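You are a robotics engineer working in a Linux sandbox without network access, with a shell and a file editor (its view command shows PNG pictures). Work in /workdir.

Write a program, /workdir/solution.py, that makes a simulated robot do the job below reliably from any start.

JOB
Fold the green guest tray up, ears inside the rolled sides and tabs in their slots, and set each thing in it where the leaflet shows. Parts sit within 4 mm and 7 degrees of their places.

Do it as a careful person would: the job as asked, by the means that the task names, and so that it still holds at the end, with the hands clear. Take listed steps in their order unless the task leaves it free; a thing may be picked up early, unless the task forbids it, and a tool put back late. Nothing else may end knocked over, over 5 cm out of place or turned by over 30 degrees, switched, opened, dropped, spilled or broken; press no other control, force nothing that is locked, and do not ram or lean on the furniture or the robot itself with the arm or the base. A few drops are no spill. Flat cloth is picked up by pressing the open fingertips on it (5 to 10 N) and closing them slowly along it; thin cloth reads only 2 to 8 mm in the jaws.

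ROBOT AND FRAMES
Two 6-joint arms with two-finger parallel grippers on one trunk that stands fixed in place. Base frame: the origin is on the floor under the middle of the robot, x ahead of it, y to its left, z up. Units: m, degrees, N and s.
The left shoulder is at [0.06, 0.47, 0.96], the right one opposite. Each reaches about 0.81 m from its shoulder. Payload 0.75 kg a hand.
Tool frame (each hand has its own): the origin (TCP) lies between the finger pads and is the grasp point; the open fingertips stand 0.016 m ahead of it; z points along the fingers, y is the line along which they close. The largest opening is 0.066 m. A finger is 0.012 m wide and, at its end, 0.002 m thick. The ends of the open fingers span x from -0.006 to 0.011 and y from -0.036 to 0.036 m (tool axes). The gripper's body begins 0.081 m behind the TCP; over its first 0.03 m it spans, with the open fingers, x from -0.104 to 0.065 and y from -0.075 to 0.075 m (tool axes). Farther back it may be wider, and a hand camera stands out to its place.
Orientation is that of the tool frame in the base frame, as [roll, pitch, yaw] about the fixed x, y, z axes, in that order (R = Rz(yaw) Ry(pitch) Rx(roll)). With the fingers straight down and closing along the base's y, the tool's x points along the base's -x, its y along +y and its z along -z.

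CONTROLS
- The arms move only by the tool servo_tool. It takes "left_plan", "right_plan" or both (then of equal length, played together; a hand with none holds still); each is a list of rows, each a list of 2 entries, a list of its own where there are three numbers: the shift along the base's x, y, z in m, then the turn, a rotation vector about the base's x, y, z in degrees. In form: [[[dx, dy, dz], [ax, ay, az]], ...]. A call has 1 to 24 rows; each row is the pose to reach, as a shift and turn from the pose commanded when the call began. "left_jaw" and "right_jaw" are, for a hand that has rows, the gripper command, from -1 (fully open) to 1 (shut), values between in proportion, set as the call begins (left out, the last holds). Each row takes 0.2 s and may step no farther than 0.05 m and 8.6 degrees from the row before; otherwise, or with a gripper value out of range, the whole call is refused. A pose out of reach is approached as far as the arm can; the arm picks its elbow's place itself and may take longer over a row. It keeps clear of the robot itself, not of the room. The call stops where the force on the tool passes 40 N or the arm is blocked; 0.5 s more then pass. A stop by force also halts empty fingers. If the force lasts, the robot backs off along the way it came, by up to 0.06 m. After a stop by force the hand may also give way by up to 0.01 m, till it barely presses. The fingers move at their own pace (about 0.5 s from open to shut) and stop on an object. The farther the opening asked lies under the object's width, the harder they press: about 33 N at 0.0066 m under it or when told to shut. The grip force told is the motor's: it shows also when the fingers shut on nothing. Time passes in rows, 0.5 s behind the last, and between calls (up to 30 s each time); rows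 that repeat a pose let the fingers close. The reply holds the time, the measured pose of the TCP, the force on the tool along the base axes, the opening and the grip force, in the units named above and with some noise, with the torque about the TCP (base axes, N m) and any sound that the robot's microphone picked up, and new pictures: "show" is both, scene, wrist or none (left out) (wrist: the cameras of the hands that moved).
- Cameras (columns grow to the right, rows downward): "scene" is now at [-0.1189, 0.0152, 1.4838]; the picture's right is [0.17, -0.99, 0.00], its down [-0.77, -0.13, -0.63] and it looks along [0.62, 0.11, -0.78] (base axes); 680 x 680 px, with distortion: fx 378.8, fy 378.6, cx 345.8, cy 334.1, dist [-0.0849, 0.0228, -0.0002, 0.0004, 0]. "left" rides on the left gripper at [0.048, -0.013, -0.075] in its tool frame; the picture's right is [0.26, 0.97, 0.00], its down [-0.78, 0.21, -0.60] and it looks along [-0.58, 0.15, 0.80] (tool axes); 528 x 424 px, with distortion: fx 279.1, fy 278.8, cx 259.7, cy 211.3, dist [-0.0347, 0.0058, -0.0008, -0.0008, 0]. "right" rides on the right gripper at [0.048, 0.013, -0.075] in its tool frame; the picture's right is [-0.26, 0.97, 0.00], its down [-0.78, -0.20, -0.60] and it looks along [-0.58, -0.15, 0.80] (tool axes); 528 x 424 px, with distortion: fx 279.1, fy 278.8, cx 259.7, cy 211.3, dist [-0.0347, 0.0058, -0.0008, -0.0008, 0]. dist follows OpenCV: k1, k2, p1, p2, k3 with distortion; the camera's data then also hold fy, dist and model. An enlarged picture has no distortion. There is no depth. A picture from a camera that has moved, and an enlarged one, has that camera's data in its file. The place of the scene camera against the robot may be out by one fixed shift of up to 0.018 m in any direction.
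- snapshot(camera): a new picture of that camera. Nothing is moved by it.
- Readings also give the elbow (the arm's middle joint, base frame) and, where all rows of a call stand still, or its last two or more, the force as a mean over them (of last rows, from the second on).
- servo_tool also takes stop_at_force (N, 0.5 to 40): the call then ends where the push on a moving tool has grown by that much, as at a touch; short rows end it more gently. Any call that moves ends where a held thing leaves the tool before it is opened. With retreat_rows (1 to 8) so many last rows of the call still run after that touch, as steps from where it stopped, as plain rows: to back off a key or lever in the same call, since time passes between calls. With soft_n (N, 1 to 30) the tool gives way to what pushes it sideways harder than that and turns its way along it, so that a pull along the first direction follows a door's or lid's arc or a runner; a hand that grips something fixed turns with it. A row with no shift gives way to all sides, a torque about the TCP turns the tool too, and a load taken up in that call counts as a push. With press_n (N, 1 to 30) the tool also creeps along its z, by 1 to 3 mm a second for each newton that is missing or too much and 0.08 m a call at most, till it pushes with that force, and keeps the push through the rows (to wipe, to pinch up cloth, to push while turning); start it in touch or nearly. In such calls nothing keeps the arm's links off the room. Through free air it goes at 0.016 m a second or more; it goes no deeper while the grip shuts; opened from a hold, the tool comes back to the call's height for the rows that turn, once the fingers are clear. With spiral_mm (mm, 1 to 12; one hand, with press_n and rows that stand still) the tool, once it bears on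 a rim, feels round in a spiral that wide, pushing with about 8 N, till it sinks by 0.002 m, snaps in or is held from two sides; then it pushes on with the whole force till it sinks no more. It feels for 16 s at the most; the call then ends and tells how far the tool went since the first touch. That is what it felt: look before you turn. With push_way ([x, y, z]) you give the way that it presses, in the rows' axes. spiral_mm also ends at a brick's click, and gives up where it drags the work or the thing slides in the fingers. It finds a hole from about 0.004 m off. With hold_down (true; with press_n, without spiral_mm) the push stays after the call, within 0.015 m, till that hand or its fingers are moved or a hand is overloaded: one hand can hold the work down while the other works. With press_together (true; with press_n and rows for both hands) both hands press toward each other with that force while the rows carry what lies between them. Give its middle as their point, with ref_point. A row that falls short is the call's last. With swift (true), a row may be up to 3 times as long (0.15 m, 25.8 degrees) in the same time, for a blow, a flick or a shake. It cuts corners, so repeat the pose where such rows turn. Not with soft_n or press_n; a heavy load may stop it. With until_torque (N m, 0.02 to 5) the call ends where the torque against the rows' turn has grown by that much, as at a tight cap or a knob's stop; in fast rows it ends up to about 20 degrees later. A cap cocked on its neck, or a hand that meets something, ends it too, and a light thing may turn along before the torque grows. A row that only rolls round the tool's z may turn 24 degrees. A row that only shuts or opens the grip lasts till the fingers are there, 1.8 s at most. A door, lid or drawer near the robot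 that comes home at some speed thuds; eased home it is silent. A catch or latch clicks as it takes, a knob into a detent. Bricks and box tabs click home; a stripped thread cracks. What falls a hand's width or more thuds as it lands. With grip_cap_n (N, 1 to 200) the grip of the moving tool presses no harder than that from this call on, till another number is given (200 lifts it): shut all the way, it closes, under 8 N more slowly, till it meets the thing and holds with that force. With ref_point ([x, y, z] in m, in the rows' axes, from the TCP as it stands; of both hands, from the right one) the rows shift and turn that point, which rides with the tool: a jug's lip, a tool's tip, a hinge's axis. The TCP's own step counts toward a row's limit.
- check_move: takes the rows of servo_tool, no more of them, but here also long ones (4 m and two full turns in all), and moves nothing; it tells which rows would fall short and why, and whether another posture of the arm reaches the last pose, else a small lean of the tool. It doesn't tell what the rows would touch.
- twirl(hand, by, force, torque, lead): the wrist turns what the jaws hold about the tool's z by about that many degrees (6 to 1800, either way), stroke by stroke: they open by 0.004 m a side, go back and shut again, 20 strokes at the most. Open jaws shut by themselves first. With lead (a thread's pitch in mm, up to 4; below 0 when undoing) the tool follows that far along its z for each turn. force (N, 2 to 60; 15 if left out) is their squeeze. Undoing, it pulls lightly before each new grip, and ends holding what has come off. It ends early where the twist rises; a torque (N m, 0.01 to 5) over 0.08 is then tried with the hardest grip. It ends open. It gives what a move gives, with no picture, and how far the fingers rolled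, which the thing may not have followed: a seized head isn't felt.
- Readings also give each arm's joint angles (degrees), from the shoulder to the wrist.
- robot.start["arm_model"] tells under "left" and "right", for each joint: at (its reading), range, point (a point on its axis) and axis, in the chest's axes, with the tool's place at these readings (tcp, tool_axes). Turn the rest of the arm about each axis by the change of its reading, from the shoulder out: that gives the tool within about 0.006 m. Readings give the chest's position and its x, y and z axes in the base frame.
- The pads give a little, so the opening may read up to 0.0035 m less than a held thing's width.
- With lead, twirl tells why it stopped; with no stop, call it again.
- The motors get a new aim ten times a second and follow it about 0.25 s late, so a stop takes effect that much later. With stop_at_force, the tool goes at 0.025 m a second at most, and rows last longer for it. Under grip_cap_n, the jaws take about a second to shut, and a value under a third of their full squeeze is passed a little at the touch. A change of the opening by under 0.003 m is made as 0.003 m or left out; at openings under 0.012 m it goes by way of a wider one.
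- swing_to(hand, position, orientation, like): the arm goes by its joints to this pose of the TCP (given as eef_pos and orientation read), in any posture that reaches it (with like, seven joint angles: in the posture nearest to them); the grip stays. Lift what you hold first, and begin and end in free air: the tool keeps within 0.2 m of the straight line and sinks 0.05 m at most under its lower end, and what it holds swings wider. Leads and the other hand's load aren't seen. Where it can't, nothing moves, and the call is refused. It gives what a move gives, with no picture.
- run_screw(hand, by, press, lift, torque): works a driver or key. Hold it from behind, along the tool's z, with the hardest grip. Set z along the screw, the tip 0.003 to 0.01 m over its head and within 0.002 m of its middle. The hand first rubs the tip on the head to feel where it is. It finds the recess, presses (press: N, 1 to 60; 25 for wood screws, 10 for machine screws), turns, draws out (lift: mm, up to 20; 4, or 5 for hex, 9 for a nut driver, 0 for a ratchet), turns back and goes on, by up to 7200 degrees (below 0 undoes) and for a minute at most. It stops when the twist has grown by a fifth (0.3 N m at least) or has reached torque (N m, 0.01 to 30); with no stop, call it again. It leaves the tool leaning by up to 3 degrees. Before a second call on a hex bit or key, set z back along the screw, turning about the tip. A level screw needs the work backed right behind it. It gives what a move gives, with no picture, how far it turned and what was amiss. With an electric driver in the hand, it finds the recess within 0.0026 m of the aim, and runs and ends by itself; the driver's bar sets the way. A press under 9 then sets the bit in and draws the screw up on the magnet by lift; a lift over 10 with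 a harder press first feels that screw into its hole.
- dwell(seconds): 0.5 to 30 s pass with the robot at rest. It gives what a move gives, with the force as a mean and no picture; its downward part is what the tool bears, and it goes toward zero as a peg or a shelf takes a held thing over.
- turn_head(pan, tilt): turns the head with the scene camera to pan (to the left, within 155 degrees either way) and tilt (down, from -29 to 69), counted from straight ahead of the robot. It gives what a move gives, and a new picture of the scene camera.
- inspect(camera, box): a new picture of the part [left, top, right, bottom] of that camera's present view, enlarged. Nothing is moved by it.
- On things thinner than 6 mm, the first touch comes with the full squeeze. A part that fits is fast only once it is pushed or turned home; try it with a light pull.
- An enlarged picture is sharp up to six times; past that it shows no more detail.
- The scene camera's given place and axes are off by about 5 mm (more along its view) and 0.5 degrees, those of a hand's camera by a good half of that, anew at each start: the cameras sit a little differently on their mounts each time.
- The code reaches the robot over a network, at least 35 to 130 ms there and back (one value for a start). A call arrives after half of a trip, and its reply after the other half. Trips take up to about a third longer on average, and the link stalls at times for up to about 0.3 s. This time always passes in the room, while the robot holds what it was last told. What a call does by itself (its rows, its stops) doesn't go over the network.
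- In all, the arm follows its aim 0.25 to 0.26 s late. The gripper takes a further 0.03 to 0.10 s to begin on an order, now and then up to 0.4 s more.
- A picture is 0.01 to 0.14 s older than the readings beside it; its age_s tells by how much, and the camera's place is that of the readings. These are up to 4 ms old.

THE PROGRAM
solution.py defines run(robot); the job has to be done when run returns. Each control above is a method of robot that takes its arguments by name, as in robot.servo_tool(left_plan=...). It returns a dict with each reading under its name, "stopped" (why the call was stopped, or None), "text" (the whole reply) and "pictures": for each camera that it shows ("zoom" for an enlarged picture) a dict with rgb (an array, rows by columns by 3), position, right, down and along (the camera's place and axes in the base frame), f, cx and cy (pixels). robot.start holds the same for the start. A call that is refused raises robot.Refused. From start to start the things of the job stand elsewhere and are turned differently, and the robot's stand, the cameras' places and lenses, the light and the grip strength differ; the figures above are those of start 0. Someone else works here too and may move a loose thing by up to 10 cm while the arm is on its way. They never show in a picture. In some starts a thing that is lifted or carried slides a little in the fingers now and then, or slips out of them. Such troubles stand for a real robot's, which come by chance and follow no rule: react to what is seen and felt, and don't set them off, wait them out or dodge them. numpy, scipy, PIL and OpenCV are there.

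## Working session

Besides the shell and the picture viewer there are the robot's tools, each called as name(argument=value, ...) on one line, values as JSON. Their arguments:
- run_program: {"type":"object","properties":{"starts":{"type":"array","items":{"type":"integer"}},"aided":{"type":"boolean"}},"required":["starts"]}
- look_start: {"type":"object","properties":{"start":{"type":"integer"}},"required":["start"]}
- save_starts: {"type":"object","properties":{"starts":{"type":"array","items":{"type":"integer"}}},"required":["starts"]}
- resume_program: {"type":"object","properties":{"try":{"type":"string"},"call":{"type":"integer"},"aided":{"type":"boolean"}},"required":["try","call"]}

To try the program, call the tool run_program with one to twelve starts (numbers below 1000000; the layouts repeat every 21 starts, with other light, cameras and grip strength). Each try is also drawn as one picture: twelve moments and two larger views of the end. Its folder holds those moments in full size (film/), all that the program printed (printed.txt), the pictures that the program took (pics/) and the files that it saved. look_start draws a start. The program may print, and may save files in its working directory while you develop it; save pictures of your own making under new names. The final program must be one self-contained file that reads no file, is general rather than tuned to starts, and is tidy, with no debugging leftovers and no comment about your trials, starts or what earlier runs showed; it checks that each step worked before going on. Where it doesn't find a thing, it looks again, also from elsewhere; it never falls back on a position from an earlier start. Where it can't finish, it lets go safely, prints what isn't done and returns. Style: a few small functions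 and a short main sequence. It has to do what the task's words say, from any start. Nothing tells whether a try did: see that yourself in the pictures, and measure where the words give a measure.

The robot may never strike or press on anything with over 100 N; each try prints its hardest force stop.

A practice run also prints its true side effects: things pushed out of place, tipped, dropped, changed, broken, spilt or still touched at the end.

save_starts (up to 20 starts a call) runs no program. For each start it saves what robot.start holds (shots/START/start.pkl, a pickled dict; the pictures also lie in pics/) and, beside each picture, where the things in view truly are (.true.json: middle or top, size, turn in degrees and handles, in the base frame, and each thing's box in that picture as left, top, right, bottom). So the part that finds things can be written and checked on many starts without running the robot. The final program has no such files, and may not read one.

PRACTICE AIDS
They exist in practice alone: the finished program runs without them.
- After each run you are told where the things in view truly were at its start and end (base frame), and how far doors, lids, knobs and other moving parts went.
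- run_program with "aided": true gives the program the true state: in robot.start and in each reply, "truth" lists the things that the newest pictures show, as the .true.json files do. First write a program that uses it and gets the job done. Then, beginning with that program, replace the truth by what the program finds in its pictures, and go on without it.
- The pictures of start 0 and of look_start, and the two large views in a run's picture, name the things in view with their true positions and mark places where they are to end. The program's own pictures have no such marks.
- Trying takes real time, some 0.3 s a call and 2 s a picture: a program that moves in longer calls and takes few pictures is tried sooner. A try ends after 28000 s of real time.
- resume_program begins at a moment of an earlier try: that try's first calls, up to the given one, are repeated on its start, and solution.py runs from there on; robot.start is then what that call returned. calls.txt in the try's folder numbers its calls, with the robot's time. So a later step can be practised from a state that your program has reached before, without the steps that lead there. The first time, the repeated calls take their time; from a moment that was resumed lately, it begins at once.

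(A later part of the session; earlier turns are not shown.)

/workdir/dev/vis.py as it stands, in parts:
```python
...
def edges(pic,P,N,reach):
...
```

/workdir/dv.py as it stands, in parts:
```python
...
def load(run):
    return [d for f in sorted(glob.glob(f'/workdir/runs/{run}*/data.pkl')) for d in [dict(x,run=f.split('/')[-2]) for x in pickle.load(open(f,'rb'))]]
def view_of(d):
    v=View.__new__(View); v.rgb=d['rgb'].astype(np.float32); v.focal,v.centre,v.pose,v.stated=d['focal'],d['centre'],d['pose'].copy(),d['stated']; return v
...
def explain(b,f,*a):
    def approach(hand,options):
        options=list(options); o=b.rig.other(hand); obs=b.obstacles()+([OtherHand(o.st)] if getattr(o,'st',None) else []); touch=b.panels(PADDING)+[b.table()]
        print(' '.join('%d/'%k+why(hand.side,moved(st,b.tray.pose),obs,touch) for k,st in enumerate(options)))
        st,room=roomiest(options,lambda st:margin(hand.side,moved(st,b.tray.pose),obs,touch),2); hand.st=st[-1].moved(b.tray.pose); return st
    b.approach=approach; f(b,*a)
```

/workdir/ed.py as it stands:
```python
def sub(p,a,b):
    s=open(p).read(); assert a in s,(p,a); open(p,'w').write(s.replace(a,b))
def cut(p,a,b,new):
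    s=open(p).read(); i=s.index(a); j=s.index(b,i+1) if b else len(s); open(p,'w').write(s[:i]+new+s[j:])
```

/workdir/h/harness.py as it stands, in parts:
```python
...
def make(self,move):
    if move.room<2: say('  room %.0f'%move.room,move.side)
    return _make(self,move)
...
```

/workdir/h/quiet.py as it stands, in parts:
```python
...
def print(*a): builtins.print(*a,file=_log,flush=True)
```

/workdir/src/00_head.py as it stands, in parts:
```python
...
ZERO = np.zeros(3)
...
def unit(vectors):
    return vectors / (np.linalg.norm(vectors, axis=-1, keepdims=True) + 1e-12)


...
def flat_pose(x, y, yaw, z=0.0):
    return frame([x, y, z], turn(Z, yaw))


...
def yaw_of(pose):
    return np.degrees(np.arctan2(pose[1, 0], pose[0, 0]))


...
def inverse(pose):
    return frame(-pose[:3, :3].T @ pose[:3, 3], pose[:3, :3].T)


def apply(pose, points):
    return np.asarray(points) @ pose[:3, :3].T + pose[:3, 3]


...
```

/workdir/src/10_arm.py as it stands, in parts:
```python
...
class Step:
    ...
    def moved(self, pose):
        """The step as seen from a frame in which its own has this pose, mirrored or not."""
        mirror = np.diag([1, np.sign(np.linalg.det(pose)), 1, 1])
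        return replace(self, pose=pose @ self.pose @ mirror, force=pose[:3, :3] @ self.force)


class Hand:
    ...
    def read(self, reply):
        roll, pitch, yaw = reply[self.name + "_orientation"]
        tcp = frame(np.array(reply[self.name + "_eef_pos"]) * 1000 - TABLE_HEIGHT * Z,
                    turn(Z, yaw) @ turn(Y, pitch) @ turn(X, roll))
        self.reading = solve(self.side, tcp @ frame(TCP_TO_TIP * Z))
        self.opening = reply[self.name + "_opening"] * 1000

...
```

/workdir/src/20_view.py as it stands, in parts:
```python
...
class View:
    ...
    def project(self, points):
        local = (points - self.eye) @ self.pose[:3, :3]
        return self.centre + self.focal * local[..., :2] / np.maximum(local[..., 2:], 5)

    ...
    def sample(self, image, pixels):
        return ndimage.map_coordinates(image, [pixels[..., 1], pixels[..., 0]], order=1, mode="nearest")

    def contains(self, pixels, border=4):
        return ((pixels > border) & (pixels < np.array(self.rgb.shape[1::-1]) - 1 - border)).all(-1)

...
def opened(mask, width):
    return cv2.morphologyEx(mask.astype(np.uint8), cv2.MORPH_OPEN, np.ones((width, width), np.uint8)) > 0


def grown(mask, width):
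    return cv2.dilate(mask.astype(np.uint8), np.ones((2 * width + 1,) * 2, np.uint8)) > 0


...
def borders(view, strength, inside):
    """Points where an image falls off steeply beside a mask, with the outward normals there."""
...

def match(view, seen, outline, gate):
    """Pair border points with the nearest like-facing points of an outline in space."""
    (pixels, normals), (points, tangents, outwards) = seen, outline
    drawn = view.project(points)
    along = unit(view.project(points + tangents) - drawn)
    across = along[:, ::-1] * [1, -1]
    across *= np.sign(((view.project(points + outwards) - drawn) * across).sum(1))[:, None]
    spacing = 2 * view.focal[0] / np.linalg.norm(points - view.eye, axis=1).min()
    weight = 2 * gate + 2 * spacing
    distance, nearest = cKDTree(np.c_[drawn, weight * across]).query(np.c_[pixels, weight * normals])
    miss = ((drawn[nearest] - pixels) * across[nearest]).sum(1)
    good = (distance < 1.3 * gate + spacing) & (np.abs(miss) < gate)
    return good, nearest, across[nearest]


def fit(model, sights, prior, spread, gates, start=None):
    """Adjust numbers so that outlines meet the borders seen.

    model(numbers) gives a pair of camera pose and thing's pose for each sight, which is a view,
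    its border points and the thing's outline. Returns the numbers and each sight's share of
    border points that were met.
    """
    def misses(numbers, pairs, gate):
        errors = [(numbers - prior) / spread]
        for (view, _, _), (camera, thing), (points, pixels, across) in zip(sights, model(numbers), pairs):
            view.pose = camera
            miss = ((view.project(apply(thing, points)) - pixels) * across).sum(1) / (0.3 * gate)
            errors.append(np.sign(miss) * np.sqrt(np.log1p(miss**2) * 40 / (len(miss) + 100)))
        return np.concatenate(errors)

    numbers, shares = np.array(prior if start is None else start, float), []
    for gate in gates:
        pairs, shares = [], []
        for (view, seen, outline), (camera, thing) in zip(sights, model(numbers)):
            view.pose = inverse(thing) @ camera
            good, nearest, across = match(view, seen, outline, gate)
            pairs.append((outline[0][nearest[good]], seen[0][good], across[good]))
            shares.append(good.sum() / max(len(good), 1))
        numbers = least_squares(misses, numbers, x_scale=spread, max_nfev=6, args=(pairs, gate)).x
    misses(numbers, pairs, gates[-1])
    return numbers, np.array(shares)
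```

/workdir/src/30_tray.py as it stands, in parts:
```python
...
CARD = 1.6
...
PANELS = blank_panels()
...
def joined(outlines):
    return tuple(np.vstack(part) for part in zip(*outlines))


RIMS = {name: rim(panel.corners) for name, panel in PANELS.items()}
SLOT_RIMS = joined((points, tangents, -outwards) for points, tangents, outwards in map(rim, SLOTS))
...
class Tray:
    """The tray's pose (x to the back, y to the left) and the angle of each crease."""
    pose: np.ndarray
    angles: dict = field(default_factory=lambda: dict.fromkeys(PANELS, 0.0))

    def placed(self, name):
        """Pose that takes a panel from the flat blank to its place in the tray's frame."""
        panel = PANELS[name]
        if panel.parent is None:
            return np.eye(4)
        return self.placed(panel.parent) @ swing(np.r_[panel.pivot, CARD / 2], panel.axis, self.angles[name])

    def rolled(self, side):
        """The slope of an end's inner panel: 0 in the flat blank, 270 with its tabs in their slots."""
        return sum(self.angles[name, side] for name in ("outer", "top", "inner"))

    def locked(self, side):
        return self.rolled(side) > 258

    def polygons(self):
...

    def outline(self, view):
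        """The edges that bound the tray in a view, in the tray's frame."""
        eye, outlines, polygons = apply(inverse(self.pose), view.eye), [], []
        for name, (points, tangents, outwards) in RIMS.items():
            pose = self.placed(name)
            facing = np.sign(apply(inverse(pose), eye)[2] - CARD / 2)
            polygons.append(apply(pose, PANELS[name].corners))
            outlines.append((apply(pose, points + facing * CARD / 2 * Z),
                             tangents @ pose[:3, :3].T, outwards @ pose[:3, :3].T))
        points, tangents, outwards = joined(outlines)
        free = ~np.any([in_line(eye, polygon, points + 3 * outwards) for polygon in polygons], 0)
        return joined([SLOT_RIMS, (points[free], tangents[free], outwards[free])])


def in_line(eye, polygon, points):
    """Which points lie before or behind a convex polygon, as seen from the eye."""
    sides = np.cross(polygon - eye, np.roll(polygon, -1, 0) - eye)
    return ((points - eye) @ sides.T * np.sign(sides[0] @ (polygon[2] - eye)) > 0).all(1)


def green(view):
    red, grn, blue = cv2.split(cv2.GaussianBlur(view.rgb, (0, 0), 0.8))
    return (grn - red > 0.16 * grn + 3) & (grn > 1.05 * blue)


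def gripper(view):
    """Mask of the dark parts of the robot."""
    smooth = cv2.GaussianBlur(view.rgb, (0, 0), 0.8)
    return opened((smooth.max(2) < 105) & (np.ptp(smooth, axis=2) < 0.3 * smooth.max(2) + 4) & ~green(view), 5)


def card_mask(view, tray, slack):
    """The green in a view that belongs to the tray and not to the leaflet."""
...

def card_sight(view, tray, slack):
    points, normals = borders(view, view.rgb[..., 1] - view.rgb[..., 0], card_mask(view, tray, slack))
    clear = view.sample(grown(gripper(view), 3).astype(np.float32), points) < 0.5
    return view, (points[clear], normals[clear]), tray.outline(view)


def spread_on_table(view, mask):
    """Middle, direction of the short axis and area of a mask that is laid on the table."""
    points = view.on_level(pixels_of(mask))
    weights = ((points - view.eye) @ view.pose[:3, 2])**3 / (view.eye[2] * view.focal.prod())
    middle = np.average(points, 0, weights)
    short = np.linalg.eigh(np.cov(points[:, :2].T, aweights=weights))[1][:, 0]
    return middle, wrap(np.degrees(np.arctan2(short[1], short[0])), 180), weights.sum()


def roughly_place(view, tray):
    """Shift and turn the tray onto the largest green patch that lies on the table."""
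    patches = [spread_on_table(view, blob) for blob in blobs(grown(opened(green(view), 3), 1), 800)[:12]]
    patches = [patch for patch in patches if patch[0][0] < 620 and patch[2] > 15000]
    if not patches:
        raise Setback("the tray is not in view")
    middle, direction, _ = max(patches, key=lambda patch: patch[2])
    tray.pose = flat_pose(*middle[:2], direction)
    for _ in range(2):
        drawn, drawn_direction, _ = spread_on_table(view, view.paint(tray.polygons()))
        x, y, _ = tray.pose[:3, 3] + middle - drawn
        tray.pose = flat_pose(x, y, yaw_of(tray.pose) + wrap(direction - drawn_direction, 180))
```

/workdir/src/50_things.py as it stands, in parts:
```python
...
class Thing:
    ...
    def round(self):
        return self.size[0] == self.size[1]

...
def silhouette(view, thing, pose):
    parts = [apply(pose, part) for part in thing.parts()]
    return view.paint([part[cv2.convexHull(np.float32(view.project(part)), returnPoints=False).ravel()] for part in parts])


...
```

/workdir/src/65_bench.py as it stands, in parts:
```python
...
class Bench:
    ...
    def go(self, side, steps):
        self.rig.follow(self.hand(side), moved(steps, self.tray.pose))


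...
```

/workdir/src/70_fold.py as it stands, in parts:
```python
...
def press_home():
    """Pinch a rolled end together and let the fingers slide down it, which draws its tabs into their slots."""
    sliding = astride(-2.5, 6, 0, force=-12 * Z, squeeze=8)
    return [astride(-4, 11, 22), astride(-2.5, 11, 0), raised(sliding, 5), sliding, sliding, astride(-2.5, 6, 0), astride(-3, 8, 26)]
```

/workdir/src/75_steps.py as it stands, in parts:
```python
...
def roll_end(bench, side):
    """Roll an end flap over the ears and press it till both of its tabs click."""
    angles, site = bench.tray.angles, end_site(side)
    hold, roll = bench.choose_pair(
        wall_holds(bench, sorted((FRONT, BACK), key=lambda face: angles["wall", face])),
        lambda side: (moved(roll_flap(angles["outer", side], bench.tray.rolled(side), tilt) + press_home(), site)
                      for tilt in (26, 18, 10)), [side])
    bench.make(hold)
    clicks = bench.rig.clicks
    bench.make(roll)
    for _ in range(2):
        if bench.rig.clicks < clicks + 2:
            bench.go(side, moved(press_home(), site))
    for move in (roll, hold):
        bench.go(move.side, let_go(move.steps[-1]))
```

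View /workdir/pics/m.png

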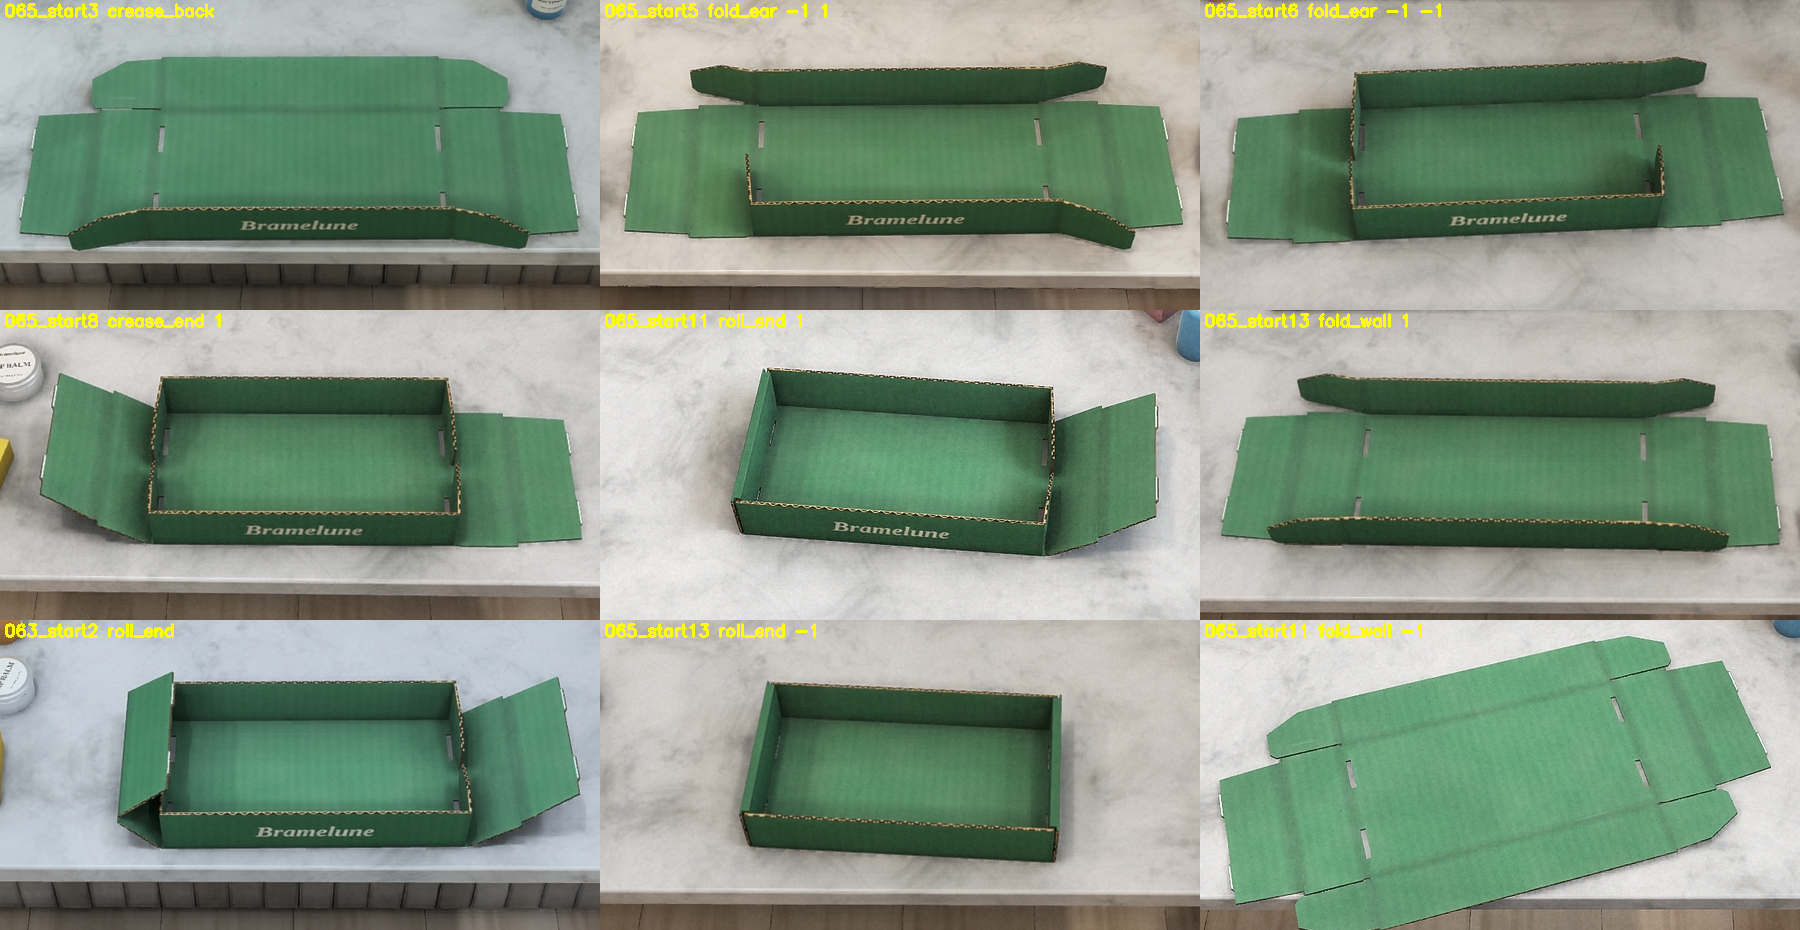

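```bash
cd /workdir && python3 - <<'EOF'
from ed import *
cut('src/20_view.py','def match(','def fit(','''def draw(view, outline):
    """Pixels and outward normals of an outline in space."""
    points, tangents, outwards = outline
    pixels = view.project(points)
    across = unit(view.project(points + tangents) - pixels)[:, ::-1] * [1, -1]
    return pixels, across * np.sign(((view.project(points + outwards) - pixels) * across).sum(1))[:, None]


def match(view, seen, outline, gate):
    """Pair border points with the nearest like-facing points of an outline in space."""
    (pixels, normals), (drawn, across) = seen, draw(view, outline)
    spacing = 2 * view.focal[0] / np.linalg.norm(outline[0] - view.eye, axis=1).min()
    weight = 2 * gate + 2 * spacing
    distance, nearest = cKDTree(np.c_[drawn, weight * across]).query(np.c_[pixels, weight * normals])
    miss = ((drawn[nearest] - pixels) * across[nearest]).sum(1)
    good = (distance < 1.3 * gate + spacing) & (np.abs(miss) < gate)
    return good, nearest, across[nearest]


''')
cut('src/30_tray.py','    def outline(self, view):','def green(','''    def outline(self, view):
        """The edges at which the green ends in a view, in the tray's frame: the silhouette, slots and cut edges."""
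        eye, polygons, rims, cuts = apply(inverse(self.pose), view.eye), [], [], []
        for name, (points, tangents, outwards) in RIMS.items():
            pose = self.placed(name)
            points, tangents, outwards = apply(pose, points), tangents @ pose[:3, :3].T, outwards @ pose[:3, :3].T
            normal = pose[:3, 2] * np.sign(pose[:3, 2] @ (eye - points[0]))
            edge_on = (unit(eye - points) * outwards).sum(1)
            polygons.append(apply(pose, PANELS[name].corners))
            crease = (edge_on > 0) & (np.abs(tangents[:, 0]) > 0.999) & (name[0] in ("outer", "top", "inner"))
            rims.append((points + np.where(crease, -1, 1)[:, None] * normal * CARD / 2, tangents, outwards))
            top = (edge_on > 0.4) & (outwards[:, 2] > 0.5) & (name[0] in ("wall", "ear"))
            cuts += [(points[top] + way * CARD / 2, tangents[top], np.tile(-way, (top.sum(), 1))) for way in (normal, -normal)]
        rims, cuts = joined(rims), joined(cuts)
        cuts = joined([SLOT_RIMS, chosen(cuts, covered(eye, polygons, cuts[0] - 2.5 * cuts[2], -np.inf))])
        return joined([chosen(rims, ~covered(eye, polygons, rims[0] + 3 * rims[2], -np.inf)),
                       chosen(cuts, ~covered(eye, polygons, cuts[0], 1.2))])


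def covered(eye, polygons, points, depth):
    """Which points are in line with one of some convex polygons, as seen from the eye, and so far behind it."""
    result = np.zeros(len(points), bool)
    for corners in np.array([polygon[[0, 1, 2, 3, -1]] for polygon in polygons]) - eye:
        sides = np.cross(corners, np.roll(corners, -1, 0))
        turning = np.sign(sides[0] @ corners[2])
        away = unit(sides.sum(0)) * turning
        result |= ((points - eye) @ sides.T * turning >= 0).all(1) & ((points - eye - corners[0]) @ away > depth)
    return result


''')
sub('src/30_tray.py','''RIMS = {name''','''def chosen(outline, which):
    return tuple(part[which] for part in outline)


RIMS = {name''')
open('src/35_state.py','w').write('''# ---------------------------------------------------------------- how the tray lies and how far it is folded

ROLL = np.array([[0, 0, 0], [36, 1, 1], [45, 15, 10], [51, 59, 33], [89, 75, 80], [89, 89, 92]])


def fit_pose(tray, sight, gates):
    """Shift and turn the tray onto the borders seen; returns the share of them that it meets."""
    camera, start = sight[0].pose, tray.pose
    numbers, shares = fit(lambda numbers: [(camera, start @ flat_pose(*numbers))], [sight], ZERO, [30, 30, 10], gates)
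    tray.pose = start @ flat_pose(*numbers)
    return shares[0]


def fit_angles(tray, view, seen, coarse):
    """Set each crease to the angle at which the most of the tray's outline is borne out by the borders seen."""
    def likeness(change):
        points, tangents, outwards = replace(tray, angles=tray.angles | change).outline(view)
        pixels, across = draw(view, (apply(tray.pose, points), tangents @ tray.pose[:3, :3].T, outwards @ tray.pose[:3, :3].T))
        misses = tree.query(np.c_[pixels, 3 * across], distance_upper_bound=9)[0]
        return (np.exp(-(misses / (3.5 if coarse else 2))**2) - 0.3)[view.contains(pixels)].sum()

    tree = cKDTree(np.c_[seen[0], 3 * seen[1]])
    for name in tray.angles:
        if name[0] not in ("wall", "ear", "outer") or name[0] != "wall" and tray.locked(name[-1]) and not coarse:
            continue
        angles = range(-36 * (name[0] == "ear"), 101, 4) if coarse else tray.angles[name] + np.arange(-3, 4)
        changes = [{}] + [{name: angle} for angle in angles]
        if coarse and name[0] == "outer":
            states = np.vstack([np.linspace(start, end, 9) for start, end in zip(ROLL, ROLL[1:])])
            changes += [dict(zip(product(("outer", "top", "inner"), name[1:]), state)) for state in states]
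        tray.angles |= max(changes, key=lambda change: likeness(change) - bool(change))


def measure_tray(view, tray, things):
    """Find the tray's pose and angles anew; returns the share of the green borders that they explain."""
    def sight(slack):
        return card_sight(view, tray, slack, things)

    fit_pose(tray, sight(40), (25, 15, 9, 5, 3))
    for coarse in (True, True, False):
        fit_angles(tray, view, sight(40)[1], coarse)
        share = fit_pose(tray, sight(40), (6, 3, 2))
    return share


''')
cut('src/30_tray.py','def card_sight','def spread_on_table','''def card_sight(view, tray, slack, things=()):
    """A view, the borders of the card in it apart from those along hands and things, and the tray's outline."""
    points, normals = borders(view, view.rgb[..., 1] - view.rgb[..., 0], card_mask(view, tray, slack))
    hiding = np.any([gripper(view)] + [silhouette(view, thing, thing.pose) for thing in things], 0)
    clear = view.sample(grown(hiding, 3).astype(np.float32), points) < 0.5
    return view, (points[clear], normals[clear]), tray.outline(view)


''')
EOF
cat > t37.py <<'EOF'
exec(open('dv.py').read())
D=[d for r in sys.argv[1].split(',') for d in load(r) if d['kind']=='scene']
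def angs(t): return ' '.join('%.0f'%v for k,v in t.angles.items() if k!='base')
def one(i):
    d=D[i]; v=view_of(d); T=Tray(*d['tray']); t=Tray(d['belief'][0].copy(),dict(d['belief'][1])); t0=time.time()
    if d['tag'].startswith(('slide','shift')): roughly_place(v,t)
    share=measure_tray(v,t,[]); e=inverse(T.pose)@t.pose
    da=np.array([t.angles[k]-T.angles[k] for k in PANELS if k!='base'])
    bad=np.abs(da[:2]).max()>3 or np.abs(da[2:6]).max()>6 or np.abs(da[[6,9]]).max()>3 or max(abs(t.rolled(s)-T.rolled(s)) for s in (1,-1))>8 or np.abs(e[:2,3]).max()>2.5 or share<0.6
    return bad,'%d %s %s sh %.2f e %s %.1f | %s | %s %.1fs'%(i,d['run'],d['tag'],share,e[:2,3].round(1),yaw_of(e),angs(T),angs(t),time.time()-t0),np.r_[e[:2,3],yaw_of(e),da,share]
from multiprocessing import Pool
idx=[i for i in range(len(D)) if not(D[i]['tag'].startswith('carry') and D[i]['tray'][1]['top',-1]>50)][::int(sys.argv[2])]
with Pool(2) as p: R=p.map(one,idx)
for b,s,_ in R:
    if b or len(sys.argv)>3: print(s)
E=np.array([r[2] for r in R if not r[0]]); print(len(R),len(E),'mean',E.mean(0),'\nsd',E.std(0))
EOF
time python3 t37.py 065_start5,063 2 all
```

```text
0 065_start5 start sh 0.91 e [-0.2 -0.1] 0.0 | -0 -0 -0 0 0 0 0 -0 -0 0 -0 -0 | 0 81 0 0 5 3 0 0 0 0 0 0 5.7s
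2 065_start5 slide sh 0.90 e [-0.2 -0.5] -0.5 | 0 0 0 0 0 0 0 -0 -0 0 -0 -0 | -0 77 2 2 6 2 0 -0 -0 0 -0 -0 6.2s
4 065_start5 fold_wall -1 sh 0.86 e [-0.2  0.2] -0.4 | 90 0 -18 -18 0 0 0 -0 -0 0 -0 -0 | 89 78 -19 -19 4 2 0 -0 -0 0 -0 -0 7.9s
6 065_start5 crease_back_wall sh 0.88 e [-1.1 -0.4] 0.0 | 90 23 -18 -18 0 0 1 -0 -0 1 -0 -0 | 90 24 -19 -18 0 0 1 -0 -0 1 -0 -0 6.8s
8 065_start5 fold_ear -1 1 sh 0.89 e [-1.2  0.2] -0.1 | 89 89 84 -18 -16 -16 0 -0 -0 1 -0 -0 | 90 90 84 -19 -16 -16 0 -0 -0 1 -0 -0 7.9s
10 065_start5 shift sh 0.08 e [  7.  -35.8] -9.1 | 90 88 84 -18 86 -16 0 0 0 1 0 -0 | 57 4 48 27 32 -16 45 32 19 48 26 16 7.7s
12 065_start5 fold_ear 1 -1 sh 0.86 e [-0.7  0.3] -0.2 | 89 89 84 85 86 89 1 0 0 0 0 -0 | 90 89 84 85 87 89 2 0 0 1 0 -0 6.9s
14 065_start5 crease_end -1 sh 0.87 e [-0.6 -0.9] 0.0 | 90 88 86 86 86 88 35 1 0 35 0 -0 | 91 88 86 87 86 89 35 1 0 36 1 1 8.5s
16 065_start5 roll_end -1 sh 0.81 e [ 0.6 -0.2] 0.2 | 90 89 90 90 90 90 89 89 91 89 90 90 | 88 91 84 80 90 80 89 86 89 89 89 92 7.3s
24 063_start2 roll_end 1 sh 0.79 e [-0.5  0.8] -0.7 | 89 88 89 88 86 87 51 59 33 37 1 1 | 89 88 96 88 54 87 53 59 33 37 1 1 7.4s
26 063_start2 shift sh 0.79 e [-0.4  0. ] -0.7 | 89 88 90 88 90 87 51 59 33 37 1 1 | 89 88 95 88 53 87 52 59 33 37 1 1 6.1s
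11 4 mean [-0.89 -0.19 -0.08  0.57  0.22 -0.02  0.    0.28  0.28  0.32  0.    0.    0.53  0.17  0.25  0.88] 
sd [0.24 0.48 0.11 0.49 0.33 0.58 0.67 0.42 0.48 0.18 0.   0.   0.11 0.3  0.43 0.01]
real	0m43.261s
user	1m17.059s
sys	0m1.849s
```

```bash
cd /workdir && python3 - <<'EOF'
from ed import *
sub('src/30_tray.py','''            rims.append((points + np.where(crease, -1, 1)[:, None] * normal * CARD / 2, tangents, outwards))
            top = (edge_on > 0.4) & (outwards[:, 2] > 0.5) & (name[0] in ("wall", "ear"))
''','''            top = (edge_on > 0.4) & (outwards[:, 2] > 0.5) & (name[0] in ("wall", "ear"))
            rims.append(chosen((points + np.where(crease, -1, 1)[:, None] * normal * CARD / 2, tangents, outwards), ~top))
''')
sub('src/30_tray.py','''        return self.rolled(side) > 258
''','''        return side in self.clicked and self.rolled(side) > 240
''')
sub('src/30_tray.py','''dict.fromkeys(PANELS, 0.0))
''','''dict.fromkeys(PANELS, 0.0))
    clicked: set = field(default_factory=set)       # the sides whose tabs were heard going home
''')
sub('src/30_tray.py','grown(opened(green(view), 3), 1)','grown(opened(green(view), 3), 3)')
sub('src/75_steps.py','''    clicks = bench.rig.clicks
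    bench.make(roll)
    for _ in range(2):
        if bench.rig.clicks < clicks + 2:
            bench.go(side, moved(press_home(), site))
''','''    bench.rig.clicks = 0
    bench.make(roll)
    for _ in range(2):
        if not bench.rig.clicks:
            bench.go(side, moved(press_home(), site))
    bench.tray.clicked = bench.tray.clicked | {side} if bench.rig.clicks else bench.tray.clicked - {side}
''')
sub('src/75_steps.py','till both of its tabs click','till its tabs click')
sub('src/35_state.py','[51, 59, 33], [89, 75, 80], [89, 89, 92]]','[51, 59, 33], [89.5, 89, 91.5]]')
cut('src/35_state.py','    for name in tray.angles:','def measure_tray','''    for name in tray.angles:
        hidden = name[0] == "ear" and tray.rolled(name[2]) > 100
        if name[0] not in ("wall", "ear", "outer") or hidden:
            continue
        angles = range(-36 * (name[0] == "ear"), 101, 4) if coarse else tray.angles[name] + np.arange(-3, 4)
        changes = [{}] + [{name: angle} for angle in angles]
        if coarse and name[0] == "outer":
            states = np.vstack([np.linspace(start, end, 7)[1:] for start, end in zip(ROLL, ROLL[1:])])
            changes += [dict(zip(product(("outer", "top", "inner"), name[1:]), state)) for state in states]
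        tray.angles |= max(changes, key=lambda change: likeness(change) - 2 * bool(change))


''')
cut('src/35_state.py','    def sight(slack):',None,'''    def sight():
        return card_sight(view, tray, 40, things)

    fit_pose(tray, sight(), (40, 25, 15, 9, 5, 3))
    for coarse in (True, True, False):
        fit_angles(tray, view, sight()[1], coarse)
        share = fit_pose(tray, sight(), (6, 3, 2))
    return share


''')
sub('t37.py',"    if d['tag'].startswith(('slide','shift')): roughly_place(v,t)\n","    if d['tag'].startswith(('slide','shift')): roughly_place(v,t); r=inverse(T.pose)@t.pose; d['tag']+=' rough %s %.0f'%(r[:2,3].round(),yaw_of(r))\n")
sub('t37.py',"np.abs(da[2:6]).max()>6","np.abs(da[2:6]).max()>8")
sub('t37.py',"T.rolled(s)) for s in (1,-1))>8","T.rolled(s)) for s in (1,-1))>12")
EOF
time python3 t37.py 065,063,066 1
```

```text
17 065_start11 roll_end 1 sh 0.85 e [-0.1  0.7] 0.3 | 90 87 90 86 90 86 89 89 91 36 1 0 | 90 88 80 85 80 86 90 89 92 36 1 0 6.1s
36 065_start13 roll_end 1 sh 0.82 e [2.2 0.8] 0.1 | 89 87 90 85 90 85 89 89 92 35 1 1 | 85 92 84 85 80 85 90 89 92 35 1 1 6.8s
60 065_start3 roll_end -1 sh 0.81 e [0.1 0.7] 0.3 | 90 90 90 90 90 90 89 88 92 89 89 92 | 89 92 90 85 90 80 89 88 92 90 89 92 5.6s
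82 065_start5 roll_end -1 sh 0.80 e [ 0.8 -0.1] 0.1 | 90 89 90 90 90 90 89 89 91 89 90 90 | 88 92 90 80 90 80 89 89 91 90 89 92 3.9s
105 065_start6 roll_end -1 sh 0.78 e [0.4 0.8] -0.7 | 90 89 90 90 90 90 89 89 91 89 90 90 | 89 92 90 83 90 80 89 89 92 90 89 92 3.4s
126 065_start8 roll_end -1 sh 0.80 e [0.5 0.2] 0.3 | 90 90 90 90 90 90 89 90 90 89 90 91 | 89 92 90 84 90 80 89 90 90 90 89 92 3.3s
109 103 mean [-0.48  0.2  -0.04  0.01  0.26 -0.22  0.1  -0.32  0.04  0.25 -0.06 -0.    0.2  -0.02  0.03  0.89] 
sd [0.44 0.37 0.31 0.47 0.6  1.34 1.41 1.2  0.86 0.46 0.26 0.15 0.39 0.25 0.27 0.05]
real	5m41.676s
user	10m40.917s
sys	0m16.591s
```

```bash
cd /workdir && grep -l "spot(" t*.py | tail -3; cat $(grep -l "spot(" t*.py | sort -V | tail -1) | head -50
```

```text
t23.py
exec(open('off.py').read())
things=leaflet_things(); ims=[]
for s,d in sets():
    T=truths(d['start'],d['scene'],*d['zooms']); E=true_error(s,T); line=''
    wide=View(d['zooms'][1]['pictures']['zoom'],E@cal[s][0]); tray=Tray(E@cal[s][2]); c0=tray.pose[:3,3]; ring=mm(T['small trim ring']['centre'])
    edge=table_edge(wide,c0); board=board_edge(wide,c0,edge); L=leaflet_pose(wide,tray); t=[t for k,t in T.items() if 'leaflet' in k and 'tray' in k]
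    0 and print(s,'edge %.1f board %.1f'%(edge-ring[0]+72,board-ring[1]+44),L[:2,3]-[edge,0],round(yaw_of(L),1),t and (apply(inverse(L),mm(t[0]['centre'])),t[0]['yaw']+90))
    for k in (1,2):
      line+='\n  '
      for th in things:
        t=T[th.name]; c=mm(t['centre']); v=View(d['zooms'][1 if k==1 else 2 if c[1]>T['tray']['centre'][1]*1000 else 3]['pictures']['zoom'],E@cal[s][0])
        blind=v.paint([np.array([[edge,board-1,0],[edge+420,board-1,0],[edge+420,board+600,0],[edge,board+600,0]])])
        P=spot(v,th,blind,*((np.array([edge+190,c0[1],0]),(200,450)) if k==1 else (c,(25,25))))
        if P is None or abs(P[:2,3]-c[:2]).max()>6:
            im=v.rgb.copy(); m=coloured(v,*(th.hues or (0,0,1)))&~blind; im[m&grown(~m,1)]=(0,0,255); im[blind]*=0.7; ims.append(crop(v,c,130,250,im))
        line+='| %.2f   NONE              '%spot.scores[0] if P is None else '| %.2f %.2f %4.1f %4.1f %4.1f'%(*spot.scores[:2],*(P[:2,3]-c[:2]),0 if th.round else wrap(yaw_of(P)-t['yaw'],180))
    print(line[1:])
ims and mont(ims,6)
```

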